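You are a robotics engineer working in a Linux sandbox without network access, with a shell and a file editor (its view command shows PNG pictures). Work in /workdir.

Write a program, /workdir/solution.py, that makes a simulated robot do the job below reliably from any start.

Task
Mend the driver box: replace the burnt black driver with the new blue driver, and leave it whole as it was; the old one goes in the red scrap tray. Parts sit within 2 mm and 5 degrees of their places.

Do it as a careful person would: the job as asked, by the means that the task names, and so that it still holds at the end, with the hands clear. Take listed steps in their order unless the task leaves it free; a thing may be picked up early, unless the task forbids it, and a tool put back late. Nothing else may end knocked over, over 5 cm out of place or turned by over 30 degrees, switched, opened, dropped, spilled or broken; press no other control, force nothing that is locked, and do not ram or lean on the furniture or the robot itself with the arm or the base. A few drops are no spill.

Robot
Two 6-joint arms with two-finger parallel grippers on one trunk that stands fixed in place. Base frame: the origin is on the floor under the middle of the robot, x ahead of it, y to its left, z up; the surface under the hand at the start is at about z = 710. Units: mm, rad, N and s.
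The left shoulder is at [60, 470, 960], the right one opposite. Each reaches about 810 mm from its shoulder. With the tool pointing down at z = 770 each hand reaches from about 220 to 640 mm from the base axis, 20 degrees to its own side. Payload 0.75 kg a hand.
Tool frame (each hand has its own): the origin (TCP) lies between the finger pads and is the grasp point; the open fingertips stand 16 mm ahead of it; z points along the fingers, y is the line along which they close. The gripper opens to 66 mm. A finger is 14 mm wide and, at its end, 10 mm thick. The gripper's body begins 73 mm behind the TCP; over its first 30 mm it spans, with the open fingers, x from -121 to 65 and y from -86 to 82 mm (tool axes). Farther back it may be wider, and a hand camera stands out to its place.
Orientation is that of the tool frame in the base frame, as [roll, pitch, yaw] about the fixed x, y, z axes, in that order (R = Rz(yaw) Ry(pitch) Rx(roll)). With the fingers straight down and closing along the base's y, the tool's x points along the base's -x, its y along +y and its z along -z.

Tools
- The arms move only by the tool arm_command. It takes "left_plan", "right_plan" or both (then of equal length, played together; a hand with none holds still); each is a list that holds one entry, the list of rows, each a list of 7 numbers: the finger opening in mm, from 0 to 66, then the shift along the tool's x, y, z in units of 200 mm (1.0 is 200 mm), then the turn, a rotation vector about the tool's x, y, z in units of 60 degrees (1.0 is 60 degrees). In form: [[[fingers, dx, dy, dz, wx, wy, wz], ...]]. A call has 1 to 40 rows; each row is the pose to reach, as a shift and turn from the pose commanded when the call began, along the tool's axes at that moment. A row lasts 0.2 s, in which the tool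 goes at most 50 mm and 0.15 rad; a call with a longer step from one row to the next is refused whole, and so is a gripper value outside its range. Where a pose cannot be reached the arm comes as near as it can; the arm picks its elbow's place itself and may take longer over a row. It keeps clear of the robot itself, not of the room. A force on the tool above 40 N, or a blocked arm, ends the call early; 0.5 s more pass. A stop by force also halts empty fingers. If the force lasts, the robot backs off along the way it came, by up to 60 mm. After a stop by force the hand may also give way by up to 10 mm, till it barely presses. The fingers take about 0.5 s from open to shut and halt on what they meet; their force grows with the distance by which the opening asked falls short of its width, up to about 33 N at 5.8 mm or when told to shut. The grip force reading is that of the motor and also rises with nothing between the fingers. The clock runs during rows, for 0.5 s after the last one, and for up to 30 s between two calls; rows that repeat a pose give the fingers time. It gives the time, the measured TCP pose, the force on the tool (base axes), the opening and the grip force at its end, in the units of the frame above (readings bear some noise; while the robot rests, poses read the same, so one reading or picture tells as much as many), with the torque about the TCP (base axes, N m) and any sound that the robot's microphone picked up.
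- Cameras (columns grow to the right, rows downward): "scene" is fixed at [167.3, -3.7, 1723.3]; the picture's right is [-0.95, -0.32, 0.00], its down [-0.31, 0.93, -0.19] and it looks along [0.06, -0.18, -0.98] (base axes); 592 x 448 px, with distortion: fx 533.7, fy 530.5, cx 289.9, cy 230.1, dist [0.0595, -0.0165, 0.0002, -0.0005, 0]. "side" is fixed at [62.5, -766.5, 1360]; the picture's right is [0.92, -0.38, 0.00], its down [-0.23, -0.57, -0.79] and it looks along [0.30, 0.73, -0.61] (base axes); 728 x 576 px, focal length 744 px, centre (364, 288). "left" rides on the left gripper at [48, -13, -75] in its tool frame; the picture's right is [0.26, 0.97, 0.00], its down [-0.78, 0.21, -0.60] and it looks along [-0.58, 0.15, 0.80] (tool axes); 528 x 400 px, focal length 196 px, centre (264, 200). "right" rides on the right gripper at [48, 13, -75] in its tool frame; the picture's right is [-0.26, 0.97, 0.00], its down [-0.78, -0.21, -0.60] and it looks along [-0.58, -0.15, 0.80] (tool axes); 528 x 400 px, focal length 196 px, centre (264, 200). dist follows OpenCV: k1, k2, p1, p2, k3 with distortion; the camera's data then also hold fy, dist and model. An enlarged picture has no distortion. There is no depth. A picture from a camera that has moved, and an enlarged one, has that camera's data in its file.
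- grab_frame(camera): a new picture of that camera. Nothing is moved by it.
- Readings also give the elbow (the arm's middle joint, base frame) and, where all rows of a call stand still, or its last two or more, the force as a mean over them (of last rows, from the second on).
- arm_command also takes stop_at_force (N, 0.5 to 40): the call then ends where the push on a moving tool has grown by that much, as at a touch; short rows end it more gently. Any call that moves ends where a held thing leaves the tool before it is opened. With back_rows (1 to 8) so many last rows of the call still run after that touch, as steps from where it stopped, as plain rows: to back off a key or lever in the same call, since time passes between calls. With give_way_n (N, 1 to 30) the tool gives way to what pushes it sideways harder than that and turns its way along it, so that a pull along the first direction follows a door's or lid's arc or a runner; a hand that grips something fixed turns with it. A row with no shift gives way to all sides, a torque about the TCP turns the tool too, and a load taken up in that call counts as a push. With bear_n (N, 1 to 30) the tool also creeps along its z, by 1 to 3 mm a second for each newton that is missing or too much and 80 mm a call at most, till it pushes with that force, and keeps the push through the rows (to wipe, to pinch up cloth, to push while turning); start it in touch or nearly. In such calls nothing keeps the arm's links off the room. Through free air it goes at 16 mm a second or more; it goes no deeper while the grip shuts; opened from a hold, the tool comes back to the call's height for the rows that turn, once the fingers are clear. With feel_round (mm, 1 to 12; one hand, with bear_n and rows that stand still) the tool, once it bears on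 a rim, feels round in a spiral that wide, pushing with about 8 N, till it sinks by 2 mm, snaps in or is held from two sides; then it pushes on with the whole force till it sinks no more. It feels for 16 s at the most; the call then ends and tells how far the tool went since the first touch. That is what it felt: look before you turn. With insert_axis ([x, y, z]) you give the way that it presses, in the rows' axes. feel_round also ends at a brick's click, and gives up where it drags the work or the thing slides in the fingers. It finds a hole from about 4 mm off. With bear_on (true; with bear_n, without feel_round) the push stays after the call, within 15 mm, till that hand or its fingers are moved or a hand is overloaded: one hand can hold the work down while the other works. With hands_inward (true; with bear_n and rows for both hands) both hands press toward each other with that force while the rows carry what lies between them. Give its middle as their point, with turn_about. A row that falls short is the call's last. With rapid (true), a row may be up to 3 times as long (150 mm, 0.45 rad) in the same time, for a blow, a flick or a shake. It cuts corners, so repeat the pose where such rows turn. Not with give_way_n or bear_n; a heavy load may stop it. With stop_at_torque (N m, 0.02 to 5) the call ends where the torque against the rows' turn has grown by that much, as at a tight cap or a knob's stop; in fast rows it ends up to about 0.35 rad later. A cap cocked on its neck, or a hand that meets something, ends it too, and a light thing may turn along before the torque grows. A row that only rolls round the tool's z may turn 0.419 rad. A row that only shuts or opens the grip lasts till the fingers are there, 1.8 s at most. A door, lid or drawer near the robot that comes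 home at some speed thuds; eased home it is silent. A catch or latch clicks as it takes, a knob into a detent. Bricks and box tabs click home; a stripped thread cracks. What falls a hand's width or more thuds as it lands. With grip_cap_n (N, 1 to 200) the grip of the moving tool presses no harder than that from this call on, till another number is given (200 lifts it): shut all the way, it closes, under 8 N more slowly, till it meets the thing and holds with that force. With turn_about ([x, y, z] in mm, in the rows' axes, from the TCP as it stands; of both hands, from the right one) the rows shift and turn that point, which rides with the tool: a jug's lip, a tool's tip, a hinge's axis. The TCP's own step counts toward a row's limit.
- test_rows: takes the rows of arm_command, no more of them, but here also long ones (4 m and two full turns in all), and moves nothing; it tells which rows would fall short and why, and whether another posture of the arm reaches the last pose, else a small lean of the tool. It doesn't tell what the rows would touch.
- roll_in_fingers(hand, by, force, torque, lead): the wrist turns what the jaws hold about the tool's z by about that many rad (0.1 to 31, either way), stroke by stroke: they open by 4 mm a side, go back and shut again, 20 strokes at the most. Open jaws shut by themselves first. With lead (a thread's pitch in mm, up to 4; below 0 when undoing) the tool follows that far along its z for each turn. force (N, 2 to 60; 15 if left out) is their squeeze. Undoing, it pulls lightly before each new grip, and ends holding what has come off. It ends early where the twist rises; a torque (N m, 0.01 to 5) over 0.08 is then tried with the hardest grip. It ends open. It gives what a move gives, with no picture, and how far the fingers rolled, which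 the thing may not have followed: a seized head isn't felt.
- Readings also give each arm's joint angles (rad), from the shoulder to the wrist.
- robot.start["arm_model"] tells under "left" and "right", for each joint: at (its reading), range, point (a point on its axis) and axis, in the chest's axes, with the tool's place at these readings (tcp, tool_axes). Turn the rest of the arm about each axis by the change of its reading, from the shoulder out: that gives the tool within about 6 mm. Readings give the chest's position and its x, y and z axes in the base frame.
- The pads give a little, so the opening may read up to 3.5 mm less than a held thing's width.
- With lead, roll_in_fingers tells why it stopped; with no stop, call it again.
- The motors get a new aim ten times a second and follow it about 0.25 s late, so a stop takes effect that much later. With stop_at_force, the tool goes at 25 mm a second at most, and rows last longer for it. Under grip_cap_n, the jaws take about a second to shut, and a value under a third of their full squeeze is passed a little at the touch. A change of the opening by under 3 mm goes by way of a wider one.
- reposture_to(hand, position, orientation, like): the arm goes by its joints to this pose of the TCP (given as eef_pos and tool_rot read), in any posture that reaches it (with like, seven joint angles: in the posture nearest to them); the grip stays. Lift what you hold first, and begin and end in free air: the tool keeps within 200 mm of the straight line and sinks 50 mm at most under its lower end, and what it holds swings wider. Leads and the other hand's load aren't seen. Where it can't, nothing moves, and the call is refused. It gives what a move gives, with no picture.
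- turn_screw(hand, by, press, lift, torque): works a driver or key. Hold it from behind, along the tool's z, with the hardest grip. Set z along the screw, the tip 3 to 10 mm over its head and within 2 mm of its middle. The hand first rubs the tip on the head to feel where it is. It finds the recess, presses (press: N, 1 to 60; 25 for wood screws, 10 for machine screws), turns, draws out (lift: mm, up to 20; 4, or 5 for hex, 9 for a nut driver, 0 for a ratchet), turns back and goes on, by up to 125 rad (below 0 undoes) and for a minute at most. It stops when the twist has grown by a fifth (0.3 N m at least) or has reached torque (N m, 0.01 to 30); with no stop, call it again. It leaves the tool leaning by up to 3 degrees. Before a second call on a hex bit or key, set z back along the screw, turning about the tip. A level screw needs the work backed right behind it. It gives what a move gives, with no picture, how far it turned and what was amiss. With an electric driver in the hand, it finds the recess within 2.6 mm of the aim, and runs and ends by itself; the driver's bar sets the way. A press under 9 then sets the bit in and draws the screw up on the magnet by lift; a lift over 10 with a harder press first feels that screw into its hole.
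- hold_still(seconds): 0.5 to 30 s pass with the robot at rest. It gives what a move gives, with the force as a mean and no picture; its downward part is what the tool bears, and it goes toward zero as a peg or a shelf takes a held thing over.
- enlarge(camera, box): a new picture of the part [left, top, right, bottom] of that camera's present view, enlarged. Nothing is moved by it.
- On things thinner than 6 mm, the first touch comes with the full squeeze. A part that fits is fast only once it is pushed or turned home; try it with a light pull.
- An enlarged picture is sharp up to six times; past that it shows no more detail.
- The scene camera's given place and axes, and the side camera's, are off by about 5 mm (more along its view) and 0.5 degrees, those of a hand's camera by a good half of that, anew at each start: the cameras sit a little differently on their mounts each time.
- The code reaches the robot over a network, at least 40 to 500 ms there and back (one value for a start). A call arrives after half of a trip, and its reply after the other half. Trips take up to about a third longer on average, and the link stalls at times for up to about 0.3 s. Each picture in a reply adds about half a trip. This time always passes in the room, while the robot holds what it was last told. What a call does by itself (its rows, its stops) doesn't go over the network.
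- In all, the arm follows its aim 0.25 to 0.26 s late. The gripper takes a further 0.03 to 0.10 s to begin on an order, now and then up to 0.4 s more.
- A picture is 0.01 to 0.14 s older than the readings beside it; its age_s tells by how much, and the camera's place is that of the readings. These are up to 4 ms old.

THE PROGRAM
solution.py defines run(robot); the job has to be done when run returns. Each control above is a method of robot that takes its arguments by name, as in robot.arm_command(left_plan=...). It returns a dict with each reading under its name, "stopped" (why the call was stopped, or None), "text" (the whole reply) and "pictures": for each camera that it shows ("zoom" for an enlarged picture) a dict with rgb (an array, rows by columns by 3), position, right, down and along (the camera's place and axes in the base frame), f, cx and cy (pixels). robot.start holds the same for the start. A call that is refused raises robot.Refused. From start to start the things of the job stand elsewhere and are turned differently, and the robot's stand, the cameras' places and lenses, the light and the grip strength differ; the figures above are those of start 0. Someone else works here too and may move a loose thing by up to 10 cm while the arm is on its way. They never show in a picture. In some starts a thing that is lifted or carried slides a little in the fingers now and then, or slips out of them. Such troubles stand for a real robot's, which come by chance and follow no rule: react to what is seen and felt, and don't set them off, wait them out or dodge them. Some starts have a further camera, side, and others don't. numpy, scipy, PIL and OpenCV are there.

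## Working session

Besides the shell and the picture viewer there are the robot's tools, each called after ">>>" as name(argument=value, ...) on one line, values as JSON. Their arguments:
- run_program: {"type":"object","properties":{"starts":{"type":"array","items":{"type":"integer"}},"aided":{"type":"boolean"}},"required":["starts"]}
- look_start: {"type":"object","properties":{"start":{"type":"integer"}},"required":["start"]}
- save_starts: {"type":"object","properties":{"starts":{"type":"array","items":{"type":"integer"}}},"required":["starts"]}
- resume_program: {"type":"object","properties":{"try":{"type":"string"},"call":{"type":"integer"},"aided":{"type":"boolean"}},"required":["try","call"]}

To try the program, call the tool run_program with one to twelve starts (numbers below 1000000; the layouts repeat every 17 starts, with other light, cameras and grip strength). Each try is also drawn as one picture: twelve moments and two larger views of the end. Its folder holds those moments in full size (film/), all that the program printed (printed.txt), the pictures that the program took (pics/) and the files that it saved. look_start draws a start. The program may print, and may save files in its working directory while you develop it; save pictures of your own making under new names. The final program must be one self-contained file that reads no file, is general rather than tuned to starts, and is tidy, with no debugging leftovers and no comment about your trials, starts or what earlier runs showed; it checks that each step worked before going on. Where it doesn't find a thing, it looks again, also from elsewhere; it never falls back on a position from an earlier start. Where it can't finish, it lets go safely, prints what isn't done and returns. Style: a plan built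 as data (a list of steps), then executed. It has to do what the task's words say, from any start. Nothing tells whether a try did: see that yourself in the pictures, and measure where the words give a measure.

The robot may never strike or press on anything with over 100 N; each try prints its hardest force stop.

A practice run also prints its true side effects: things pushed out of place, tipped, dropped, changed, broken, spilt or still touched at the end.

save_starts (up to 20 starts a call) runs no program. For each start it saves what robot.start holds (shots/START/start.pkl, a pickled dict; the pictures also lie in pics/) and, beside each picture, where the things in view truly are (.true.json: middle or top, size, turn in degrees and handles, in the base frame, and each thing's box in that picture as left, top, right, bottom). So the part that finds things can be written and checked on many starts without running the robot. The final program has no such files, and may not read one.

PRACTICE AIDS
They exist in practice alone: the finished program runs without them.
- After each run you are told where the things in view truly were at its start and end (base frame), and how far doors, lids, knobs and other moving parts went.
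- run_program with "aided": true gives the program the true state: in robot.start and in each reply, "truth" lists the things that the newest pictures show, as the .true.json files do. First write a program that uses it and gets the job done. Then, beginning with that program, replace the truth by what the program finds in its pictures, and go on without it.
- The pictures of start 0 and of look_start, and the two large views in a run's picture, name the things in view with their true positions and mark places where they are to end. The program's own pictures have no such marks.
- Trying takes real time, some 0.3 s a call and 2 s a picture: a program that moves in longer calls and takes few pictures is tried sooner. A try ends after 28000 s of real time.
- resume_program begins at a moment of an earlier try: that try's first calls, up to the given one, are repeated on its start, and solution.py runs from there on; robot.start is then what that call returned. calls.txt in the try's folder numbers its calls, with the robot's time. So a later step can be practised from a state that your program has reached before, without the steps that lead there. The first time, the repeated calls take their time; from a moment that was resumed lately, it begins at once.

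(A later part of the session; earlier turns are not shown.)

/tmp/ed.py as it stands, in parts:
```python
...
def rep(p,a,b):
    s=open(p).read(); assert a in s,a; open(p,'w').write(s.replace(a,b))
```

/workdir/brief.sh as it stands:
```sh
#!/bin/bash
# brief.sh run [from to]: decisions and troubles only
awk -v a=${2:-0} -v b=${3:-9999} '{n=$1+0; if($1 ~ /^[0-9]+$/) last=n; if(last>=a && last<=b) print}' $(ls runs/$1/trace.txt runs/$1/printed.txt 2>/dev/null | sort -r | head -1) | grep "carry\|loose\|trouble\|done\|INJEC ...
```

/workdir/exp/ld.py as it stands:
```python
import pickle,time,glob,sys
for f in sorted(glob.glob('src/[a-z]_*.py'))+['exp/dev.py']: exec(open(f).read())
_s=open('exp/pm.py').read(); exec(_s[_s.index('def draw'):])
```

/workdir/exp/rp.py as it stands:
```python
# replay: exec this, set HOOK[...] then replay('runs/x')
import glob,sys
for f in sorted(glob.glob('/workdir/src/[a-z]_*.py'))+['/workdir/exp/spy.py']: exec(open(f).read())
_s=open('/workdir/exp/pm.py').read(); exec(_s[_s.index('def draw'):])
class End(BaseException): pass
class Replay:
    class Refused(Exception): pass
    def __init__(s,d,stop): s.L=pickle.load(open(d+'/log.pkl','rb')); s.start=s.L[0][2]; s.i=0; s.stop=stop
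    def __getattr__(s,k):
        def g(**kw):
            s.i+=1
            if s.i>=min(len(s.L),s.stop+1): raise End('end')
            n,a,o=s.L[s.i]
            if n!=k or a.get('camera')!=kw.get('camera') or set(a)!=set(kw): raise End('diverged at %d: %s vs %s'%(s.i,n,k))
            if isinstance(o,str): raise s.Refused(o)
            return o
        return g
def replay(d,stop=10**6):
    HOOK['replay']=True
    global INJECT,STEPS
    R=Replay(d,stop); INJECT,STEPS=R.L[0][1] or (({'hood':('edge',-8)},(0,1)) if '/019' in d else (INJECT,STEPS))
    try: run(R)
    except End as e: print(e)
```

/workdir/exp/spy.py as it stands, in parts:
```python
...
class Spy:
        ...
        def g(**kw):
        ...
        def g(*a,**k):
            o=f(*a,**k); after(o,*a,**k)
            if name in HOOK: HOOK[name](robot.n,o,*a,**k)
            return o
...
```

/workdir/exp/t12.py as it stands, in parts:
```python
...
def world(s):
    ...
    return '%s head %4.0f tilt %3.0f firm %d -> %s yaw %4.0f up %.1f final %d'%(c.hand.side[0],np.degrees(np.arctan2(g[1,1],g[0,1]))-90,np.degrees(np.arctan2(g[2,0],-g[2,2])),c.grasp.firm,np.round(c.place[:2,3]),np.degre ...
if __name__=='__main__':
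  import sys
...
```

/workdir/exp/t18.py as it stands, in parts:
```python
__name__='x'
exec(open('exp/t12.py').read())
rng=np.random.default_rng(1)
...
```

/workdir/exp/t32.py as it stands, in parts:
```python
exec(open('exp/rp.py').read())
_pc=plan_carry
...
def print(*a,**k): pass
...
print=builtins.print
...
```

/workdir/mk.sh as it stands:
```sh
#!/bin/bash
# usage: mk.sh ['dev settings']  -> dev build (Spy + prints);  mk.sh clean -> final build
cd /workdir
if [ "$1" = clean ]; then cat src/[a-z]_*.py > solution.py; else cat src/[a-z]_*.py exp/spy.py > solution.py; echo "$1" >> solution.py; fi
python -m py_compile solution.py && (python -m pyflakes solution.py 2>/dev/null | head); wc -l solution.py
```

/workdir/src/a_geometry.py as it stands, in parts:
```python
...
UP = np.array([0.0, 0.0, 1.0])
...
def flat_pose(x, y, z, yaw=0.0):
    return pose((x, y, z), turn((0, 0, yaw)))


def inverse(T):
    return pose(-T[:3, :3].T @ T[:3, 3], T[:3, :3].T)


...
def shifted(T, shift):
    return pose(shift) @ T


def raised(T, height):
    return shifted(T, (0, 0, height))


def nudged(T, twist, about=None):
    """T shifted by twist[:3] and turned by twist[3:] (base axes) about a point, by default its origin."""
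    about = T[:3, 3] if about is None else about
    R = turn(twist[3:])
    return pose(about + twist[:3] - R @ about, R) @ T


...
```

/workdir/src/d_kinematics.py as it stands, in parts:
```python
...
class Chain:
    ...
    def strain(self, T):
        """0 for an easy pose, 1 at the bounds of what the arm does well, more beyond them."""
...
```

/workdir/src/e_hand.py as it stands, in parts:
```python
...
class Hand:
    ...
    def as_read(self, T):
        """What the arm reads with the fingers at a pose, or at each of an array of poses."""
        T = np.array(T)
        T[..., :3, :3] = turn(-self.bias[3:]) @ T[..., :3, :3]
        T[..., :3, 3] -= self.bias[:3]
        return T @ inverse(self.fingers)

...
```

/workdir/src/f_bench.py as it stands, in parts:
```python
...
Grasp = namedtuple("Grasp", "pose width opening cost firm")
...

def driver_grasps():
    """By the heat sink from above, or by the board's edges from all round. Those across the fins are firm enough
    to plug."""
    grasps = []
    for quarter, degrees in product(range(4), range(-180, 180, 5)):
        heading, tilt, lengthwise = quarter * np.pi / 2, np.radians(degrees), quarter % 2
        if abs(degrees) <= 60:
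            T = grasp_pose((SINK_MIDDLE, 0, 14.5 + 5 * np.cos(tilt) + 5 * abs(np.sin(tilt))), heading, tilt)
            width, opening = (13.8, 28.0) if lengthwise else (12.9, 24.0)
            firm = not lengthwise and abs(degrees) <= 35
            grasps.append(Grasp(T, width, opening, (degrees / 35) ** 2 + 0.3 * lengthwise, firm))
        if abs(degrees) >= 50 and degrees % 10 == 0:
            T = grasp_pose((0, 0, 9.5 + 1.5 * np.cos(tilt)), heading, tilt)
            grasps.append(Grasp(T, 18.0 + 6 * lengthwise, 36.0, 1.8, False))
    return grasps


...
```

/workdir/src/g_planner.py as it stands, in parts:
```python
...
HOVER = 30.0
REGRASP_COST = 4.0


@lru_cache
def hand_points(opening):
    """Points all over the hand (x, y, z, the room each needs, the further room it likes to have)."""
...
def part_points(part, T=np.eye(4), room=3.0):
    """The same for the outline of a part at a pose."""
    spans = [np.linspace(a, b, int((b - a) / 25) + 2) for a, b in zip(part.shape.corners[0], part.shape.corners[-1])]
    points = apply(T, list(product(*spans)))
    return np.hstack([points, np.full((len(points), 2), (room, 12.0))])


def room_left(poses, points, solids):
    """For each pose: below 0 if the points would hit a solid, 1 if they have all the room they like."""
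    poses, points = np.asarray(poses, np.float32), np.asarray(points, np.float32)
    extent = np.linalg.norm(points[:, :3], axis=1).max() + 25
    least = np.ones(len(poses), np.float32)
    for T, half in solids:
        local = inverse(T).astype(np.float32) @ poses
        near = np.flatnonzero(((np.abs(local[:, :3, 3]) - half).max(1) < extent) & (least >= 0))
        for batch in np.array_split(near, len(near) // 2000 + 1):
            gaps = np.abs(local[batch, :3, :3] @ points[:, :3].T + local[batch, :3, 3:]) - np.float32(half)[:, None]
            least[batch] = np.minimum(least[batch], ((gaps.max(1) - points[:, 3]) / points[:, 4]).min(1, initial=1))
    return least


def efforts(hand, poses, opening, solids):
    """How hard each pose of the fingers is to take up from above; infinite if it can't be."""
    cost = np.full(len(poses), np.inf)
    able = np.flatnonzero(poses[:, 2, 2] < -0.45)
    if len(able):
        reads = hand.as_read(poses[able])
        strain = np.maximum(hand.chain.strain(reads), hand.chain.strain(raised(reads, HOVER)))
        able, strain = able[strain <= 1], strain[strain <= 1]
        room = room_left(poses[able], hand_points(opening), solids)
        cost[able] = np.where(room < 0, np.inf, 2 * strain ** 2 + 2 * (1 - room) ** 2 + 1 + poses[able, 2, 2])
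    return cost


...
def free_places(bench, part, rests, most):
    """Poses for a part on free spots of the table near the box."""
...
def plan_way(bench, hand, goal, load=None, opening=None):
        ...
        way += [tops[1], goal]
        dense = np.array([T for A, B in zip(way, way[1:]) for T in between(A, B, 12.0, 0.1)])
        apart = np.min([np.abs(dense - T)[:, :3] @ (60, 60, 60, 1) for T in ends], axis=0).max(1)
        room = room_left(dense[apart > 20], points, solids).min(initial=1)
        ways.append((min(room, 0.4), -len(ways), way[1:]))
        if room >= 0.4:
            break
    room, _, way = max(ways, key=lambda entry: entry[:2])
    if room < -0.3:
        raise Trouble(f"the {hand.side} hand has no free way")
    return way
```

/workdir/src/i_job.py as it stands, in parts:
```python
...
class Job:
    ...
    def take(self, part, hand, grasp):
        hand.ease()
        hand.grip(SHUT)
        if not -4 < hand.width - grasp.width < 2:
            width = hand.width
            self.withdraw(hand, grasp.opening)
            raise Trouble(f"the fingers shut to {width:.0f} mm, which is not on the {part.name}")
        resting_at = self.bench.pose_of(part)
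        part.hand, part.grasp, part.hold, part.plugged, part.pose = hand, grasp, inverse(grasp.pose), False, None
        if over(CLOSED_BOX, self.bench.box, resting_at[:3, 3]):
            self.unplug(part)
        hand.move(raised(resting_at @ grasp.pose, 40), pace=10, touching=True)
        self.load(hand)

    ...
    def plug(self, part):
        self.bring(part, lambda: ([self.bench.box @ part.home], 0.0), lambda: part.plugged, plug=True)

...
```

```bash
cd /workdir && cat > exp/t33.py <<'EOF'
import sys; sys.argv=sys.argv[:1]
_s=open('exp/t12.py').read(); exec(_s[:_s.index("if __name__")])
rng=np.random.default_rng(0)
def best(B,H,grasps,start):
    solids=B.solids(B.spare); out=-9
    for hand in H:
        for op in {g.opening for g in grasps}:
            P=start@np.array([g.pose for g in grasps if g.opening==op]); P=P[P[:,2,2]<-.45]
            if not len(P): continue
            r=hand.as_read(P); st=np.maximum(hand.chain.strain(r),hand.chain.strain(raised(r,HOVER))); P=P[st<=1]
            if len(P): out=max(out,room_left(P,hand_points(op),solids).max())
    return out
for s in range(17):
    B,H,t=world(s); B.slots=('good',None,'good','good'); B.hood.plugged=False; B.hood.pose=None; T0=B.spare.pose
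    G=B.spare.grasps; A=[g._replace(pose=flat_pose(0,0,0,a)@g.pose) for g in G if g.width<14 for a in (-.3,.3)]
    res=[]
    for mv in (0,1):
        R=[]
        while len(R)<60:
            for h in H: h.bias=rng.normal(0,1,6)*(5,5,4,.03,.03,.04)
            a=rng.uniform(0,6.3); d=rng.uniform(50,100)*mv
            T=shifted(T0,(d*np.cos(a),d*np.sin(a),0)); T=nudged(T,np.r_[0,0,0,0,0,rng.uniform(-.5,.5)*mv])
            if mv and room_left([T],part_points(B.spare,room=15.),B.solids(B.spare)[1:])[0]<0: continue
            R.append((best(B,H,G,T),best(B,H,G+A,T)))
        R=np.array(R); res.append('none: %.2f  relaxed %.2f  askew %.2f both %.2f'%((R[:,0]<0).mean(),(R[:,0]<-.25).mean(),(R[:,1]<0).mean(),(R[:,1]<-.25).mean()))
    print(s,np.round(T0[:2,3]),res)
EOF
time python exp/t33.py; grep -h "loose new" runs/02*/trace.txt | grep scene | cut -c1-140 | head -40
```

```text
0 [299. 138.] ['none: 0.00  relaxed 0.00  askew 0.00 both 0.00', 'none: 0.00  relaxed 0.00  askew 0.00 both 0.00']
   20  52.8 loose new driver scene True (308 151 714 y71 t0) [([299.0, 138.0, 726.0], 72.0, 0)]
   19  52.4 loose new driver scene True (555 -57 710 y-177 t0) [([554.0, -67.0, 722.0], 183.0, 0)]
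   78 174.8 loose new driver scene True (555 -60 710 y-177 t0) [([553.0, -70.0, 722.0], 184.0, 0)]
   19  55.4 loose new driver scene True (484 -77 710 y136 t0) [([481.0, -77.0, 722.0], 136.0, 0)]
   21  66.0 loose new driver scene True (429 169 710 y156 t0) [([430.0, 165.0, 722.0], 156.0, 0)]
   19  49.7 loose new driver scene True (349 163 714 y-9 t0) [([348.0, 173.0, 726.0], -9.0, 0)]
   19  49.7 loose new driver scene True (538 246 721 y-88 t100) [([548.0, 242.0, 718.0], 92.0, 100)]
   98 205.2 loose new driver scene True (522 175 721 y-30 t100) [([526.0, 181.0, 718.0], 150.0, 100)]
   21  91.5 loose new driver scene True (429 169 710 y156 t0) [([430.0, 165.0, 722.0], 156.0, 0)]
   20  82.9 loose new driver scene True (445 109 710 y93 t0) [([448.0, 95.0, 722.0], 93.0, 0)]
   19  62.3 loose new driver scene True (538 246 721 y-88 t100) [([548.0, 242.0, 718.0], 92.0, 100)]
   97 259.7 loose new driver scene True (325 50 721 y150 t100) [([314.0, 35.0, 718.0], -31.0, 100)]
  113 318.4 loose new driver scene True (325 50 721 y150 t100) [([314.0, 35.0, 718.0], -31.0, 100)]
  131 374.8 loose new driver scene True (321 56 721 y159 t100) [([312.0, 40.0, 718.0], -22.0, 100)]
  175 483.7 loose new driver scene True (312 -22 721 y-149 t100) [([313.0, -37.0, 718.0], 31.0, 100)]
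  200 544.5 loose new driver scene True (311 -22 721 y-148 t100) [([313.0, -37.0, 718.0], 31.0, 100)]
   20  78.3 loose new driver scene True (492 -90 710 y-125 t0) [([491.0, -83.0, 722.0], 236.0, 0)]
   20  76.8 loose new driver scene True (556 -52 710 y16 t0) [([563.0, -55.0, 722.0], 15.0, 0)]
   19  68.0 loose new driver scene True (504 95 714 y-16 t0) [([496.0, 109.0, 726.0], -16.0, 0)]
   19  55.9 loose new driver scene True (538 246 721 y-88 t100) [([548.0, 242.0, 718.0], 92.0, 100)]
   21  70.9 loose new driver scene True (498 264 710 y123 t0) [([504.0, 247.0, 722.0], 122.0, 0)]
   19  57.3 loose new driver scene True (495 -142 710 y-98 t0) [([497.0, -148.0, 722.0], 262.0, 0)]
   76 175.4 loose new driver scene True (499 -236 710 y-97 t0) [([501.0, -241.0, 722.0], 263.0, 0)]
   21  69.3 loose new driver scene True (442 144 710 y44 t0) [([455.0, 139.0, 722.0], 45.0, 0)]
   19  58.3 loose new driver scene True (554 29 710 y167 t0) [([555.0, 23.0, 722.0], 167.0, 0)]
   63 148.8 loose new driver scene True (555 29 710 y167 t0) [([555.0, 23.0, 722.0], 167.0, 0)]
   71 178.8 loose new driver scene True (555 29 710 y167 t0) [([555.0, 23.0, 722.0], 167.0, 0)]
   79 210.2 loose new driver scene True (555 29 710 y167 t0) [([555.0, 23.0, 722.0], 167.0, 0)]
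   87 241.6 loose new driver scene True (555 29 710 y167 t0) [([555.0, 23.0, 722.0], 167.0, 0)]
   95 272.8 loose new driver scene True (555 29 710 y167 t0) [([555.0, 23.0, 722.0], 167.0, 0)]
  103 304.9 loose new driver scene True (555 29 710 y167 t0) [([555.0, 23.0, 722.0], 167.0, 0)]
   19  55.7 loose new driver scene True (464 141 710 y-80 t0) [([463.0, 144.0, 722.0], -80.0, 0)]Traceback (most recent call last):
  File "/workdir/exp/t33.py", line 14, in <module>
    B,H,t=world(s); B.slots=('good',None,'good','good'); B.hood.plugged=False; B.hood.pose=None; T0=B.spare.pose
          ~~~~~^^^
  File "<string>", line 11, in world
TypeError: 'numpy.ndarray' object is not callable

real	0m6.725s
user	0m6.699s
sys	0m0.181s
```

```bash
cd /workdir && sed -i 's/\bR=\[\]/Q=[]/; s/len(R)<60/len(Q)<60/; s/R.append/Q.append/; s/R=np.array(R)/Q=np.array(Q)/; s/(R\[:,/(Q[:,/g' exp/t33.py && time python exp/t33.py
```

```text
0 [299. 138.] ['none: 0.00  relaxed 0.00  askew 0.00 both 0.00', 'none: 0.00  relaxed 0.00  askew 0.00 both 0.00']
1 [554. -67.] ['none: 0.00  relaxed 0.00  askew 0.00 both 0.00', 'none: 0.60  relaxed 0.40  askew 0.58 both 0.13']
2 [481. -77.] ['none: 0.00  relaxed 0.00  askew 0.00 both 0.00', 'none: 0.00  relaxed 0.00  askew 0.00 both 0.00']
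3 [430. 165.] ['none: 0.00  relaxed 0.00  askew 0.00 both 0.00', 'none: 0.00  relaxed 0.00  askew 0.00 both 0.00']
4 [348. 173.] ['none: 0.00  relaxed 0.00  askew 0.00 both 0.00', 'none: 0.00  relaxed 0.00  askew 0.00 both 0.00']
5 [448.  95.] ['none: 0.00  relaxed 0.00  askew 0.00 both 0.00', 'none: 0.00  relaxed 0.00  askew 0.00 both 0.00']
6 [536. 242.] ['none: 0.00  relaxed 0.00  askew 0.00 both 0.00', 'none: 0.02  relaxed 0.00  askew 0.02 both 0.00']
7 [491. -83.] ['none: 0.02  relaxed 0.00  askew 0.00 both 0.00', 'none: 0.23  relaxed 0.12  askew 0.10 both 0.03']
8 [563. -55.] ['none: 0.00  relaxed 0.00  askew 0.00 both 0.00', 'none: 0.47  relaxed 0.45  askew 0.28 both 0.22']
9 [496. 109.] ['none: 0.00  relaxed 0.00  askew 0.00 both 0.00', 'none: 0.13  relaxed 0.00  askew 0.05 both 0.00']
10 [504. 247.] ['none: 0.00  relaxed 0.00  askew 0.00 both 0.00', 'none: 0.00  relaxed 0.00  askew 0.00 both 0.00']
11 [ 497. -148.] ['none: 0.00  relaxed 0.00  askew 0.00 both 0.00', 'none: 0.02  relaxed 0.02  askew 0.02 both 0.00']
12 [455. 139.] ['none: 0.00  relaxed 0.00  askew 0.00 both 0.00', 'none: 0.00  relaxed 0.00  askew 0.00 both 0.00']
13 [555.  23.] ['none: 0.28  relaxed 0.00  askew 0.00 both 0.00', 'none: 0.08  relaxed 0.03  askew 0.07 both 0.02']
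14 [463. 144.] ['none: 0.00  relaxed 0.00  askew 0.00 both 0.00', 'none: 0.00  relaxed 0.00  askew 0.00 both 0.00']
15 [460. 126.] ['none: 0.00  relaxed 0.00  askew 0.00 both 0.00', 'none: 0.00  relaxed 0.00  askew 0.00 both 0.00']
16 [338. 117.] ['none: 0.00  relaxed 0.00  askew 0.00 both 0.00', 'none: 0.00  relaxed 0.00  askew 0.00 both 0.00']
real	1m56.948s
user	1m56.776s
sys	0m0.316s
```

```bash
cd /workdir && cat exp/ed.py && python - <<'EOF'
exec(open('exp/ed.py').read())
rep('src/g_planner.py','''        cost[able] = np.where(room < 0, np.inf, 2 * strain ** 2 + 2 * (1 - room) ** 2 + 1 + poses[able, 2, 2])
''','''        cramp = np.where(room < TIGHTEST, np.inf, 2 * (1 - room) ** 2 + 30 * np.maximum(-room, 0))
        cost[able] = 2 * strain ** 2 + cramp + 1 + poses[able, 2, 2]
''')
rep('src/g_planner.py','''REGRASP_COST = 4.0
''','''REGRASP_COST = 4.0
TIGHTEST = -0.25
''')
rep('src/g_planner.py','''    """For each pose: below 0 if the points would hit a solid, 1 if they have all the room they like."""''',
'''    """For each pose: 1 if the points have all the room they like, 0 if just what they need, TIGHTEST if next to none."""''')
rep('src/g_planner.py','& (least >= 0))','& (least >= TIGHTEST))')
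rep('src/g_planner.py','if room < -0.3:','if room < TIGHTEST - 0.05:')
rep('src/f_bench.py','''    """By the heat sink from above, or by the board's edges from all round. Those across the fins are firm enough
    to plug."""''','''    """By the heat sink from above, at a pinch also askew, or by the board's edges from all round. Those squarely
    across the fins are firm enough to plug."""''')
rep('src/f_bench.py','''            grasps.append(Grasp(T, width, opening, (degrees / 35) ** 2 + 0.3 * lengthwise, firm))
''','''            grasps.append(Grasp(T, width, opening, (degrees / 35) ** 2 + 0.3 * lengthwise, firm))
            grasps += [Grasp(flat_pose(0, 0, 0, askew) @ T, width + 1, 28.0, grasps[-1].cost + 4, False)
                       for askew in (-0.3, 0.3) if degrees % 10 == 0]
''')
rep('src/f_bench.py','''def driver_grasps():''','''def squared(hold):
    """A part's pose in the fingers once their pads have turned it to lie flat against them."""
    normal = hold[:3, :3] @ np.round(hold[1, :3])
    return nudged(hold, np.r_[0, 0, 0, np.cross(normal, (0, 1, 0))], about=11 * UP)


def driver_grasps():''')
rep('src/i_job.py','''        part.hand, part.grasp, part.hold, part.plugged, part.pose = hand, grasp, inverse(grasp.pose), False, None
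''','''        part.hand, part.grasp, part.hold = hand, grasp, squared(inverse(grasp.pose))
        part.plugged, part.pose = False, None
''')
EOF
python exp/t12.py 13 1 8 7; grep -h "move.* w 1[0-9]\.[0-9]" runs/022_start11[2-6]/trace.txt | awk '{for(i=1;i<=NF;i++) if($i=="w") print $(i+1)}' | sort | uniq -c
```

```text
def sub(p,a,b,new):
    s=open(p).read(); i=s.index(a); j=s.index(b,i) if b else len(s); open(p,'w').write(s[:i]+new+s[j:])
def rep(p,a,b):
    s=open(p).read(); assert a in s,a; open(p,'w').write(s.replace(a,b))
start 13 False
    hood r head  -90 tilt   0 firm 1 -> [ 535. -315.] yaw    0 up 1.0 final 1 | dip margins 0.38 0.41 w48 tilts 0 0 strain 0.00 0.00
    burnt r head    0 tilt   0 firm 1 -> [ 417. -295.] yaw    0 up 1.0 final 1 | dip margins 0.41 0.64 w13 tilts 0 0 strain 0.00 0.07
    new d l head -180 tilt -30 firm 1 -> [360. -70.] yaw  150 up 1.0 final 0 | dip margins 0.05 0.25 w13 tilts -30 -30 strain 0.91 0.19
    new d r head    0 tilt   0 firm 1 -> [ 455. -129.] yaw    0 up 1.0 final 1 | dip margins 0.40 0.41 w13 tilts 0 0 strain 0.00 0.00
    hood r head  -90 tilt   0 firm 1 -> [ 455. -110.] yaw    0 up 1.0 final 1 | dip margins 0.41 0.38 w48 tilts 0 0 strain 0.00 0.00
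    4.6s
start 1 False
    hood r head  -90 tilt  10 firm 1 -> [ 535. -280.] yaw    0 up 1.0 final 1 | dip margins 0.34 0.40 w48 tilts 10 10 strain 0.04 0.00
    burnt r head -180 tilt   5 firm 1 -> [ 417. -245.] yaw    0 up 1.0 final 1 | dip margins 0.35 0.63 w13 tilts 5 5 strain 0.04 0.23
    new d r head    0 tilt  20 firm 1 -> [360. -70.] yaw  150 up 1.0 final 0 | dip margins 0.09 0.38 w13 tilts 20 20 strain 0.75 0.00
    new d r head -180 tilt   5 firm 1 -> [455. -79.] yaw    0 up 1.0 final 1 | dip margins 0.39 0.35 w13 tilts 5 5 strain 0.00 0.04
    hood r head  -90 tilt  10 firm 1 -> [455. -60.] yaw    0 up 1.0 final 1 | dip margins 0.40 0.34 w48 tilts 10 10 strain 0.00 0.04
    4.5s
start 8 True
    hood r head  -90 tilt  10 firm 1 -> [ 570. -245.] yaw    0 up 1.0 final 1 | dip margins 0.34 0.26 w48 tilts 10 10 strain 0.04 0.06
    burnt r head -180 tilt   5 firm 1 -> [ 417. -245.] yaw    0 up 1.0 final 1 | dip margins 0.35 0.63 w13 tilts 5 5 strain 0.04 0.23
    new d r head -180 tilt  25 firm 1 -> [455. -79.] yaw    0 up 1.0 final 1 | dip margins 0.11 0.46 w13 tilts 25 25 strain 0.65 0.00
    hood r head  -90 tilt  10 firm 1 -> [455. -60.] yaw    0 up 1.0 final 1 | dip margins 0.26 0.34 w48 tilts 10 10 strain 0.06 0.04
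    3.4s
start 7 True
    hood r head  -90 tilt   0 firm 1 -> [ 465. -280.] yaw    0 up 1.0 final 1 | dip margins 0.38 0.54 w48 tilts 0 0 strain 0.00 0.00
    burnt r head    0 tilt   5 firm 1 -> [ 355. -245.] yaw    0 up 1.0 final 1 | dip margins 0.37 0.66 w13 tilts 5 5 strain 0.00 0.00
    new d r head  -90 tilt  -5 firm 0 -> [290. -70.] yaw  180 up 1.0 final 0 | dip margins 0.09 0.53 w14 tilts -5 -5 strain 0.81 0.00
    new d r head -180 tilt   0 firm 1 -> [405. -79.] yaw    0 up 1.0 final 1 | dip margins 0.49 0.43 w13 tilts 0 0 strain 0.00 0.00
    hood r head  -90 tilt   0 firm 1 -> [405. -60.] yaw    0 up 1.0 final 1 | dip margins 0.54 0.38 w48 tilts 0 0 strain 0.00 0.00
    6.2s
     15 11.6
      5 11.7
      5 11.8
      1 11.9
      2 12.0
     18 12.1
      4 12.2
```

```bash
cd /workdir && ./mk.sh "_bi=Bench.__init__
def _i(s): _bi(s); s.spare.keep=s.spare.grasps; s.spare.grasps=[g for g in s.spare.grasps if g.cost>=4 and not g.firm]
Bench.__init__=_i
_t=Job.take
def _t2(j,p,h,g): _t(j,p,h,g); p.grasps=getattr(p,'keep',p.grasps)
Job.take=_t2"
```

```text
2029 solution.py
```

>>> run_program(starts=[115,117,118,119], aided=true)

```text
start 115: the program ran to its end; ended at 327 s after 110 calls; force stops 0; side effects: none; picture: runs/023_start115/film.png
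truly, at the start (base frame, mm): blue driver middle [455.0, -53.0, 768.0], turned -90.0 degrees; blue driver middle [455.0, -91.0, 768.0], turned -90.0 degrees; blue driver middle [555.0, 23.0, 722.0], turned 77.0 degrees; blue driver middle [455.0, -167.0, 768.0], turned -90.0 degrees; white slotted hood middle [455.0, -110.0, 770.0], turned -90.0 degrees; burnt black driver middle [455.0, -129.0, 768.0], turned -90.0 degrees; red scrap tray top [405.0, -310.0, 714.0], turned -90.0 degrees; green spares tray middle [405.0, 80.0, 714.0], turned -90.0 degrees; red scrap tray middle [405.0, -310.0, 722.0], turned -90.0 degrees; stepper driver box middle [455.0, -110.0, 736.0], turned -90.0 degrees; leaflet middle [774.0, -189.0, 843.0], turned -87.0 degrees
truly, at the end (base frame, mm): blue driver middle [455.0, -53.0, 768.0], turned -90.0 degrees; blue driver middle [455.0, -91.0, 768.0], turned -90.0 degrees; blue driver middle [555.0, 23.0, 722.0], turned 77.0 degrees; blue driver middle [455.0, -167.0, 768.0], turned -90.0 degrees; white slotted hood middle [317.0, -179.0, 727.0], turned -90.0 degrees; burnt black driver middle [412.0, -303.0, 726.0], turned -90.0 degrees; red scrap tray top [405.0, -310.0, 714.0], turned -90.0 degrees; red scrap tray middle [405.0, -310.0, 722.0], turned -90.0 degrees; stepper driver box middle [455.0, -110.0, 736.0], turned -90.0 degrees; green spares tray middle [405.0, 80.0, 714.0], turned -90.0 degrees
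trouble: no hand can carry the new driver from where it is
trouble: no hand can carry the new driver from where it is
trouble: no hand can carry the new driver from where it is
trouble: no hand can carry the new driver from where it is
trouble: no hand can carry the new driver from where it is
trouble: no hand can carry the new driver from where it is
trouble: no hand can carry the new driver from where it is
not done: plug the new driver in; put the hood back; move the hands clear
calls 110 pics 47 robot time 326.6 real 345 cpu 68

start 117: the program ran to its end; ended at 340 s after 121 calls; force stops 0; side effects: none; picture: runs/023_start117/film.png
truly, at the start (base frame, mm): blue driver middle [355.0, -3.0, 768.0], turned -90.0 degrees; blue driver middle [355.0, -41.0, 768.0], turned -90.0 degrees; blue driver middle [460.0, 126.0, 722.0], turned -84.0 degrees; blue driver middle [355.0, -117.0, 768.0], turned -90.0 degrees; white slotted hood middle [355.0, -60.0, 770.0], turned -90.0 degrees; burnt black driver middle [355.0, -79.0, 768.0], turned -90.0 degrees; red scrap tray top [305.0, -260.0, 714.0], turned -90.0 degrees; green spares tray middle [305.0, 130.0, 714.0], turned -90.0 degrees; red scrap tray middle [305.0, -260.0, 722.0], turned -90.0 degrees; stepper driver box middle [355.0, -60.0, 736.0], turned -90.0 degrees; leaflet middle [607.0, 49.0, 843.0], turned -93.0 degrees
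truly, at the end (base frame, mm): blue driver middle [355.0, -3.0, 768.0], turned -90.0 degrees; blue driver middle [355.0, -41.0, 768.0], turned -90.0 degrees; blue driver middle [460.0, 126.0, 722.0], turned -84.0 degrees; blue driver middle [355.0, -117.0, 768.0], turned -90.0 degrees; white slotted hood middle [427.0, -272.0, 727.0], turned -89.0 degrees; burnt black driver middle [304.0, -259.0, 726.0], turned -90.0 degrees; red scrap tray top [305.0, -260.0, 714.0], turned -90.0 degrees; red scrap tray middle [305.0, -260.0, 722.0], turned -90.0 degrees; green spares tray middle [305.0, 130.0, 714.0], turned -90.0 degrees; stepper driver box middle [355.0, -60.0, 736.0], turned -90.0 degrees
trouble: no hand can carry the new driver from where it is
trouble: no hand can carry the new driver from where it is
trouble: no hand can carry the new driver from where it is
trouble: no hand can carry the new driver from where it is
trouble: no hand can carry the new driver from where it is
trouble: no hand can carry the new driver from where it is
trouble: no hand can carry the new driver from where it is
not done: plug the new driver in; put the hood back; move the hands clear
calls 121 pics 47 robot time 339.9 real 364 cpu 70

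start 118: the program ran to its end; ended at 346 s after 116 calls; force stops 0; side effects: none; picture: runs/023_start118/film.png
truly, at the start (base frame, mm): blue driver middle [305.0, -3.0, 768.0], turned -90.0 degrees; blue driver middle [305.0, -41.0, 768.0], turned -90.0 degrees; blue driver middle [338.0, 117.0, 722.0], turned -21.0 degrees; blue driver middle [305.0, -117.0, 768.0], turned -90.0 degrees; white slotted hood middle [305.0, -60.0, 770.0], turned -90.0 degrees; burnt black driver middle [305.0, -79.0, 768.0], turned -90.0 degrees; red scrap tray top [255.0, -260.0, 714.0], turned -90.0 degrees; green spares tray middle [255.0, 130.0, 714.0], turned -90.0 degrees; stepper driver box middle [305.0, -60.0, 736.0], turned -90.0 degrees; red scrap tray middle [255.0, -260.0, 722.0], turned -90.0 degrees; leaflet middle [595.0, 6.0, 843.0], turned -87.0 degrees
truly, at the end (base frame, mm): blue driver middle [306.0, -2.0, 768.0], turned -90.0 degrees; blue driver middle [306.0, -40.0, 768.0], turned -90.0 degrees; blue driver middle [338.0, 117.0, 722.0], turned -21.0 degrees; blue driver middle [306.0, -116.0, 768.0], turned -90.0 degrees; white slotted hood middle [411.0, -199.0, 727.0], turned -91.0 degrees; burnt black driver middle [262.0, -260.0, 726.0], turned -91.0 degrees; red scrap tray top [255.0, -260.0, 714.0], turned -90.0 degrees; red scrap tray middle [255.0, -260.0, 722.0], turned -90.0 degrees; green spares tray middle [255.0, 130.0, 714.0], turned -90.0 degrees; stepper driver box middle [306.0, -59.0, 736.0], turned -90.0 degrees
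trouble: no hand can carry the new driver from where it is
trouble: no hand can carry the new driver from where it is
trouble: no hand can carry the new driver from where it is
trouble: no hand can carry the new driver from where it is
trouble: no hand can carry the new driver from where it is
trouble: no hand can carry the new driver from where it is
trouble: no hand can carry the new driver from where it is
not done: plug the new driver in; put the hood back; move the hands clear
calls 116 pics 48 robot time 346.2 real 369 cpu 74

start 119: the program ran to its end; ended at 316 s after 116 calls; force stops 0; side effects: none; picture: runs/023_start119/film.png
truly, at the start (base frame, mm): blue driver middle [305.0, -3.0, 768.0], turned -90.0 degrees; blue driver middle [305.0, -41.0, 768.0], turned -90.0 degrees; blue driver middle [299.0, 138.0, 726.0], turned -18.0 degrees; blue driver middle [305.0, -117.0, 768.0], turned -90.0 degrees; white slotted hood middle [305.0, -60.0, 770.0], turned -90.0 degrees; burnt black driver middle [305.0, -79.0, 768.0], turned -90.0 degrees; red scrap tray top [255.0, -260.0, 714.0], turned -90.0 degrees; leaflet middle [590.0, -185.0, 843.0], turned -75.0 degrees; red scrap tray middle [255.0, -260.0, 722.0], turned -90.0 degrees; stepper driver box middle [305.0, -60.0, 736.0], turned -90.0 degrees; green spares tray middle [267.0, 122.0, 714.0], turned -114.0 degrees
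truly, at the end (base frame, mm): blue driver middle [306.0, -2.0, 768.0], turned -90.0 degrees; blue driver middle [306.0, -40.0, 768.0], turned -90.0 degrees; blue driver middle [299.0, 138.0, 726.0], turned -18.0 degrees; blue driver middle [306.0, -116.0, 768.0], turned -90.0 degrees; white slotted hood middle [412.0, -199.0, 727.0], turned -90.0 degrees; burnt black driver middle [253.0, -261.0, 726.0], turned -90.0 degrees; red scrap tray top [255.0, -260.0, 714.0], turned -90.0 degrees; red scrap tray middle [255.0, -260.0, 722.0], turned -90.0 degrees; leaflet middle [590.0, -185.0, 843.0], turned -75.0 degrees; green spares tray middle [267.0, 122.0, 714.0], turned -114.0 degrees; stepper driver box middle [306.0, -59.0, 736.0], turned -90.0 degrees
trouble: no hand can carry the new driver from where it is
trouble: no hand can carry the new driver from where it is
trouble: no hand can carry the new driver from where it is
trouble: no hand can carry the new driver from where it is
trouble: no hand can carry the new driver from where it is
trouble: no hand can carry the new driver from where it is
trouble: no hand can carry the new driver from where it is
not done: plug the new driver in; put the hood back; move the hands clear
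calls 116 pics 49 robot time 315.8 real 351 cpu 85
```

```bash
cd /workdir && cat > exp/askew.py <<'EOF'
_pc=plan_carry; _done=[]
def plan_carry(b,H,p,*a):
    if p is b.spare and not _done:
        if p.hand: _done.append(1)
        else:
            keep=p.grasps; p.grasps=[g for g in keep if g.cost>=4 and not g.firm]
            try: return _pc(b,H,p,free_places(b,p,p.stops[:1],24))._replace(final=False)
            finally: p.grasps=keep
    return _pc(b,H,p,*a)
EOF
cat > exp/t34.py <<'EOF'
exec(open('exp/rp.py').read()); exec(open('exp/askew.py').read())
replay(sys.argv[1])
EOF
for s in 115 117; do python exp/t34.py runs/023_start$s | tail -4; done; ./mk.sh "$(cat exp/askew.py)"
```

```text
   58 139.8 carry new driver left grasp (6 -2 31 y-17 t150) firm False to (349 -35 710 y180 t0) False
   59 142.3 move r 20 (300 -340 1020 y-130 t155) miss [113.0 43.9 -225.0 | -12.5 27.7 -49.2] w 23.7 Fz -0.1
calls 60 pics 23 robot time 142.3 real 20 cpu 21
diverged at 60: arm_command vs arm_command
   69 156.3 carry new driver left grasp (1 0 30 y17 t180) firm False to (388 122 710 y0 t0) False
   70 159.5 move r 16 (300 -340 1020 y-130 t155) miss [0.5 87.8 -227.9 | -13.1 27.1 -49.3] w 23.9 Fz -1.8
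calls 71 pics 23 robot time 159.5 real 20 cpu 21
diverged at 71: arm_command vs arm_command
2032 solution.py
```

>>> run_program(starts=[115,117,118,119], aided=true)

```text
start 115: the program ran to its end; ended at 275 s after 132 calls; force stops 0; side effects: none; picture: runs/024_start115/film.png
truly, at the start (base frame, mm): blue driver middle [455.0, -53.0, 768.0], turned -90.0 degrees; blue driver middle [455.0, -91.0, 768.0], turned -90.0 degrees; blue driver middle [555.0, 23.0, 722.0], turned 77.0 degrees; blue driver middle [455.0, -167.0, 768.0], turned -90.0 degrees; white slotted hood middle [455.0, -110.0, 770.0], turned -90.0 degrees; burnt black driver middle [455.0, -129.0, 768.0], turned -90.0 degrees; red scrap tray top [405.0, -310.0, 714.0], turned -90.0 degrees; green spares tray middle [405.0, 80.0, 714.0], turned -90.0 degrees; red scrap tray middle [405.0, -310.0, 722.0], turned -90.0 degrees; stepper driver box middle [455.0, -110.0, 736.0], turned -90.0 degrees; leaflet middle [774.0, -189.0, 843.0], turned -87.0 degrees
truly, at the end (base frame, mm): blue driver middle [455.0, -53.0, 768.0], turned -90.0 degrees; blue driver middle [455.0, -91.0, 768.0], turned -90.0 degrees; blue driver middle [455.0, -129.0, 767.0], turned -90.0 degrees; blue driver middle [455.0, -167.0, 768.0], turned -90.0 degrees; white slotted hood middle [455.0, -110.0, 770.0], turned -90.0 degrees; burnt black driver middle [412.0, -306.0, 726.0], turned -90.0 degrees; red scrap tray top [405.0, -310.0, 714.0], turned -90.0 degrees; red scrap tray middle [405.0, -310.0, 722.0], turned -90.0 degrees; stepper driver box middle [455.0, -110.0, 736.0], turned -90.0 degrees; green spares tray middle [405.0, 80.0, 714.0], turned -90.0 degrees
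calls 132 pics 43 robot time 275.4 real 304 cpu 38

start 117: the program ran to its end; ended at 482 s after 195 calls; force stops 0; side effects: none; picture: runs/024_start117/film.png
truly, at the start (base frame, mm): blue driver middle [355.0, -3.0, 768.0], turned -90.0 degrees; blue driver middle [355.0, -41.0, 768.0], turned -90.0 degrees; blue driver middle [460.0, 126.0, 722.0], turned -84.0 degrees; blue driver middle [355.0, -117.0, 768.0], turned -90.0 degrees; white slotted hood middle [355.0, -60.0, 770.0], turned -90.0 degrees; burnt black driver middle [355.0, -79.0, 768.0], turned -90.0 degrees; red scrap tray top [305.0, -260.0, 714.0], turned -90.0 degrees; green spares tray middle [305.0, 130.0, 714.0], turned -90.0 degrees; red scrap tray middle [305.0, -260.0, 722.0], turned -90.0 degrees; stepper driver box middle [355.0, -60.0, 736.0], turned -90.0 degrees; leaflet middle [607.0, 49.0, 843.0], turned -93.0 degrees
truly, at the end (base frame, mm): blue driver middle [355.0, -3.0, 768.0], turned -90.0 degrees; blue driver middle [355.0, -41.0, 768.0], turned -90.0 degrees; blue driver middle [355.0, -79.0, 767.0], turned -90.0 degrees; blue driver middle [355.0, -117.0, 768.0], turned -90.0 degrees; white slotted hood middle [424.0, -275.0, 727.0], turned -90.0 degrees; burnt black driver middle [304.0, -257.0, 726.0], turned -90.0 degrees; red scrap tray top [305.0, -260.0, 714.0], turned -90.0 degrees; red scrap tray middle [305.0, -260.0, 722.0], turned -90.0 degrees; green spares tray middle [305.0, 130.0, 714.0], turned -90.0 degrees; stepper driver box middle [355.0, -60.0, 736.0], turned -90.0 degrees
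trouble: the box is not where it was
trouble: the box is not where it was
trouble: the box is not where it was
trouble: the box is not where it was
trouble: the box is not where it was
trouble: the box is not where it was
trouble: the box is not where it was
not done: put the hood back; move the hands clear
calls 195 pics 61 robot time 482.1 real 533 cpu 67

start 118: the program ran to its end; ended at 332 s after 152 calls; force stops 0; side effects: none; picture: runs/024_start118/film.png
truly, at the start (base frame, mm): blue driver middle [305.0, -3.0, 768.0], turned -90.0 degrees; blue driver middle [305.0, -41.0, 768.0], turned -90.0 degrees; blue driver middle [338.0, 117.0, 722.0], turned -21.0 degrees; blue driver middle [305.0, -117.0, 768.0], turned -90.0 degrees; white slotted hood middle [305.0, -60.0, 770.0], turned -90.0 degrees; burnt black driver middle [305.0, -79.0, 768.0], turned -90.0 degrees; red scrap tray top [255.0, -260.0, 714.0], turned -90.0 degrees; green spares tray middle [255.0, 130.0, 714.0], turned -90.0 degrees; stepper driver box middle [305.0, -60.0, 736.0], turned -90.0 degrees; red scrap tray middle [255.0, -260.0, 722.0], turned -90.0 degrees; leaflet middle [595.0, 6.0, 843.0], turned -87.0 degrees
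truly, at the end (base frame, mm): blue driver middle [305.0, -3.0, 768.0], turned -90.0 degrees; blue driver middle [305.0, -41.0, 768.0], turned -90.0 degrees; blue driver middle [305.0, -79.0, 767.0], turned -90.0 degrees; blue driver middle [305.0, -117.0, 768.0], turned -90.0 degrees; white slotted hood middle [305.0, -60.0, 770.0], turned -90.0 degrees; burnt black driver middle [263.0, -260.0, 726.0], turned -91.0 degrees; red scrap tray top [255.0, -260.0, 714.0], turned -90.0 degrees; red scrap tray middle [255.0, -260.0, 722.0], turned -90.0 degrees; green spares tray middle [255.0, 130.0, 714.0], turned -90.0 degrees; stepper driver box middle [305.0, -60.0, 736.0], turned -90.0 degrees
trouble: the new driver slipped out of the fingers
trouble: the right arm stopped: stopped in row 1 (right hand): the held thing left the tool; the commanded pose is now the measured one
calls 152 pics 54 robot time 331.8 real 374 cpu 49

start 119: the program ran to its end; ended at 409 s after 206 calls; force stops 0; side effects: none; picture: runs/024_start119/film.png
truly, at the start (base frame, mm): blue driver middle [305.0, -3.0, 768.0], turned -90.0 degrees; blue driver middle [305.0, -41.0, 768.0], turned -90.0 degrees; blue driver middle [299.0, 138.0, 726.0], turned -18.0 degrees; blue driver middle [305.0, -117.0, 768.0], turned -90.0 degrees; white slotted hood middle [305.0, -60.0, 770.0], turned -90.0 degrees; burnt black driver middle [305.0, -79.0, 768.0], turned -90.0 degrees; red scrap tray top [255.0, -260.0, 714.0], turned -90.0 degrees; leaflet middle [590.0, -185.0, 843.0], turned -75.0 degrees; red scrap tray middle [255.0, -260.0, 722.0], turned -90.0 degrees; stepper driver box middle [305.0, -60.0, 736.0], turned -90.0 degrees; green spares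 tray middle [267.0, 122.0, 714.0], turned -114.0 degrees
truly, at the end (base frame, mm): blue driver middle [306.0, -1.0, 768.0], turned -90.0 degrees; blue driver middle [306.0, -39.0, 768.0], turned -90.0 degrees; blue driver middle [306.0, -77.0, 767.0], turned -90.0 degrees; blue driver middle [306.0, -115.0, 768.0], turned -90.0 degrees; white slotted hood middle [306.0, -58.0, 770.0], turned -90.0 degrees; burnt black driver middle [252.0, -259.0, 726.0], turned -89.0 degrees; red scrap tray top [255.0, -260.0, 714.0], turned -90.0 degrees; red scrap tray middle [255.0, -260.0, 722.0], turned -90.0 degrees; leaflet middle [590.0, -185.0, 843.0], turned -75.0 degrees; green spares tray middle [267.0, 122.0, 714.0], turned -114.0 degrees; stepper driver box middle [306.0, -58.0, 736.0], turned -90.0 degrees
trouble: the left arm stopped: cannot reach that far
trouble: the left arm stopped: cannot reach that far
trouble: the left arm stopped: cannot reach that far
calls 206 pics 70 robot time 408.6 real 493 cpu 69
```

```bash
cd /workdir && ./brief.sh 024_start117 60 150 'hold\|box fit\|hood fit' | head -70; echo; ./brief.sh 024_start118 55 130 hold | head -50
```

```text
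62 131.5 loose burnt driver right True (302 -249 714 y-0 t0) [([304.0, -257.0, 726.0], 0.0, 0)]
done: put the burnt driver in the scrap tray
62 131.5 carry new driver left grasp (1 0 30 y17 t180) firm False to (388 122 710 y0 t0) False
65 144.1 loose new driver left True (465 136 710 y6 t0) [([460.0, 126.0, 722.0], 6.0, 0)]
67 146.4 loose new driver left True (466 136 710 y6 t0) [([460.0, 126.0, 722.0], 6.0, 0)]
78 163.1 hold True [-0.1 0.1 1.5 | 0.5 2.9 16.0]
78 163.1 carry new driver left grasp (-0 0 29 y1 t177) firm False to (458 87 710 y30 t0) False
80 168.2 hold True [-0.0 0.1 1.7 | 0.3 2.9 16.2]
86 177.0 loose new driver left True (461 87 710 y30 t0) [([455.0, 77.0, 722.0], 29.0, 0)]
86 177.0 carry new driver left grasp (-3 0 31 y180 t160) firm True to (352 -72 755 y-1 t0) True
88 186.2 loose new driver left True (455 85 710 y29 t0) [([455.0, 77.0, 722.0], 29.0, 0)]
90 188.9 loose new driver left True (454 84 710 y29 t0) [([455.0, 77.0, 722.0], 29.0, 0)]
95 196.4 hold True [-1.3 -0.0 -0.0 | -0.3 1.5 -0.6]
95 196.4 carry new driver left grasp (-2 -0 31 y-179 t158) firm True to (352 -72 755 y-1 t0) True
97 200.8 hold True [-1.6 0.1 0.5 | 0.2 1.1 0.2]
97 200.8 box fit 0.83 905 [-2.8 -2.1 1.9 | -1.5 4.0 -0.5]
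99 203.2 hold True [-1.8 -0.0 0.6 | -0.2 1.4 0.0]
99 203.2 box fit 0.83 865 [0.3 0.1 1.4 | -0.1 -0.2 0.4]
101 205.8 hold True [-1.8 -0.0 0.5 | -0.2 1.6 0.1]
101 205.8 box fit 0.84 880 [-0.3 -0.4 -0.1 | 0.0 0.0 -0.1]
104 209.4 hold True [-1.9 -0.0 0.6 | -0.2 1.8 0.0]
104 209.4 box fit 0.87 854 [-0.2 0.0 -0.0 | 0.0 -0.0 0.0]
107 212.9 hold True [-2.0 -0.0 0.6 | -0.3 2.1 -0.0]
107 212.9 box fit 0.85 793 [-0.1 -0.0 -0.3 | -0.0 0.0 0.0]
110 216.7 hold True [-2.0 -0.1 0.7 | -0.2 2.0 0.0]
110 216.7 box fit 0.87 780 [-0.3 0.2 -0.1 | -0.0 0.0 -0.0]
113 220.6 hold True [-2.0 -0.0 0.7 | -0.2 1.9 -0.1]
113 220.6 box fit 0.87 787 [0.2 -0.1 0.3 | 0.0 -0.0 -0.0]
[114] ['heard: snap'] None
118 232.3 box fit 0.86 1004 [1.0 -0.1 0.0 | 0.1 0.1 -0.2]
done: plug the new driver in
118 232.3 carry hood right grasp (0 0 34 y-90 t180) firm True to (353 -53 752 y-1 t0) True
121 246.1 hood fit 1.00 424 [4.6 -0.5 0.3 | -0.1 0.2 -0.0]
121 246.1 loose hood right True (428 -264 710 y0 t0) [([427.0, -273.0, 727.0], 1.0, 0)]
123 248.7 hood fit 0.97 461 [-0.5 0.5 -0.2 | 0.1 -0.1 0.0]
123 248.7 loose hood right True (427 -263 710 y0 t0) [([427.0, -273.0, 727.0], 1.0, 0)]
132 262.4 hood fit 0.74 440 [0.1 2.4 1.0 | 0.2 0.1 0.1]
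132 262.4 hood fit 0.74 439 [0.1 -2.6 0.6 | -8.4 0.1 0.1]
132 262.4 hood fit 0.74 440 [0.1 2.4 1.0 | 0.2 0.1 0.1]
132 262.4 hood fit 0.74 440 [0.1 7.5 0.6 | 8.8 0.2 -0.0]
132 262.4 hood fit 0.31 171 [-0.4 -0.5 -4.3 | 1.1 -1.4 -1.4]
132 262.4 hood fit 0.74 441 [0.2 2.4 7.0 | 0.2 0.1 0.1]
132 262.4 hood fit 0.26 150 [-4.2 1.8 0.9 | 0.4 6.3 0.3]
132 262.4 hold True [0.1 2.4 1.0 | 0.2 0.1 0.1]
132 262.4 carry hood right grasp (-0 -2 33 y-90 t180) firm True to (353 -53 752 y-1 t0) True
134 272.4 hood fit 0.97 505 [-0.1 -0.1 0.1 | -0.1 -0.0 -0.1]
134 272.4 hold True [0.0 2.3 1.1 | 0.1 0.1 -0.0]
134 272.4 box fit 0.00 0 [-0.0 -0.3 -0.0 | -0.0 -0.0 0.0]
trouble: the box is not where it was
136 279.5 box fit 0.93 171 [0.9 1.3 -0.7 | 0.2 -0.1 -0.0]
136 279.5 box fit 0.18 39 [-4.4 1.2 0.1 | -0.0 0.0 0.4]
136 279.5 box fit 0.25 59 [-8.5 2.2 0.3 | -0.0 0.0 5.2]
136 279.5 box fit 0.93 171 [0.2 -0.1 -0.7 | 0.2 -0.1 -0.0]
138 286.3 box fit 0.77 147 [-3.2 1.6 -0.5 | 0.0 0.0 0.2]
138 286.3 carry hood right grasp (-0 -2 33 y-90 t180) firm True to (353 -53 752 y-1 t0) True
141 300.7 hood fit 0.98 511 [0.0 -0.0 0.0 | 0.0 -0.1 -0.0]
141 300.7 hold True [0.1 2.3 1.1 | 0.1 0.0 -0.0]
141 300.7 box fit 0.03 1 [-0.0 -1.0 -0.2 | -0.1 -0.0 0.1]
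trouble: the box is not where it was
146 312.1 box fit 0.93 169 [0.9 1.3 -0.7 | 0.2 -0.1 -0.0]
146 312.1 box fit 0.18 39 [-4.3 1.1 0.1 | -0.0 0.0 0.4]
146 312.1 box fit 0.26 62 [-8.8 2.2 0.3 | -0.0 0.0 5.5]
146 312.1 box fit 0.93 169 [-0.0 0.0 -0.7 | 0.2 -0.1 -0.0]
148 318.9 box fit 0.80 136 [0.3 0.3 0.4 | -0.0 -0.2 0.0]
148 318.9 carry hood right grasp (-0 -2 33 y-90 t180) firm True to (353 -53 752 y-1 t0) True

59 131.4 loose burnt driver right True (275 -261 714 y1 t0) [([263.0, -260.0, 726.0], -1.0, 0)]
done: put the burnt driver in the scrap tray
59 131.4 carry new driver left grasp (1 -0 30 y163 t180) firm False to (388 82 710 y60 t0) False
62 144.1 loose new driver left True (355 119 710 y70 t0) [([338.0, 117.0, 722.0], 69.0, 0)]
64 146.5 loose new driver left True (355 119 710 y70 t0) [([338.0, 117.0, 722.0], 69.0, 0)]
69 154.5 hold True [0.6 -0.1 -0.9 | -0.3 -1.2 -18.3]
69 154.5 carry new driver left grasp (1 -0 31 y-179 t179) firm False to (423 12 710 y60 t0) False
71 161.7 hold True [0.6 -0.1 -0.9 | -0.3 -1.4 -18.1]
77 170.8 loose new driver left True (425 12 710 y61 t0) [([407.0, 9.0, 722.0], 60.0, 0)]
77 170.8 carry new driver right grasp (-1 0 31 y180 t170) firm True to (318 -77 755 y0 t0) True
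80 186.5 loose new driver right True (417 13 710 y60 t0) [([407.0, 9.0, 722.0], 60.0, 0)]
82 188.8 loose new driver right True (416 13 710 y60 t0) [([407.0, 9.0, 722.0], 60.0, 0)]
93 205.5 hold True [-2.6 -0.0 -0.4 | 0.1 0.3 0.1]
93 205.5 carry new driver right grasp (2 0 32 y180 t170) firm True to (318 -77 755 y0 t0) True
95 210.3 hold True [-2.0 -0.1 -2.7 | -0.1 -1.9 0.1]
97 212.9 hold True [-2.1 -0.1 -2.6 | -0.0 -1.9 -0.1]
trouble: the new driver slipped out of the fingers
[99] [] stopped in row 1 (right hand): the held thing left the tool; the commanded pose is now the measured one
trouble: the right arm stopped: stopped in row 1 (right hand): the held thing left the tool; the commanded pose is now the measured one
103 223.6 loose new driver scene True (316 -72 752 y3 t0) []
109 244.7 carry new driver right grasp (1 0 30 y-0 t180) firm True to (317 -76 755 y0 t0) True
111 255.5 loose new driver right True (319 -78 752 y3 t0) []
113 258.0 loose new driver right True (319 -78 752 y3 t0) []
119 268.3 hold True [-0.3 0.0 0.1 | -0.1 -0.6 0.4]
119 268.3 carry new driver right grasp (2 -0 30 y-0 t179) firm True to (317 -76 755 y0 t0) True
121 271.2 hold True [-0.4 0.0 0.1 | -0.1 -0.5 0.4]
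124 275.4 hold True [-0.3 0.0 0.2 | -0.1 -0.3 0.4]
126 278.0 hold True [-0.4 0.0 0.1 | -0.1 -0.3 0.4]
[127] ['heard: snap'] None
```

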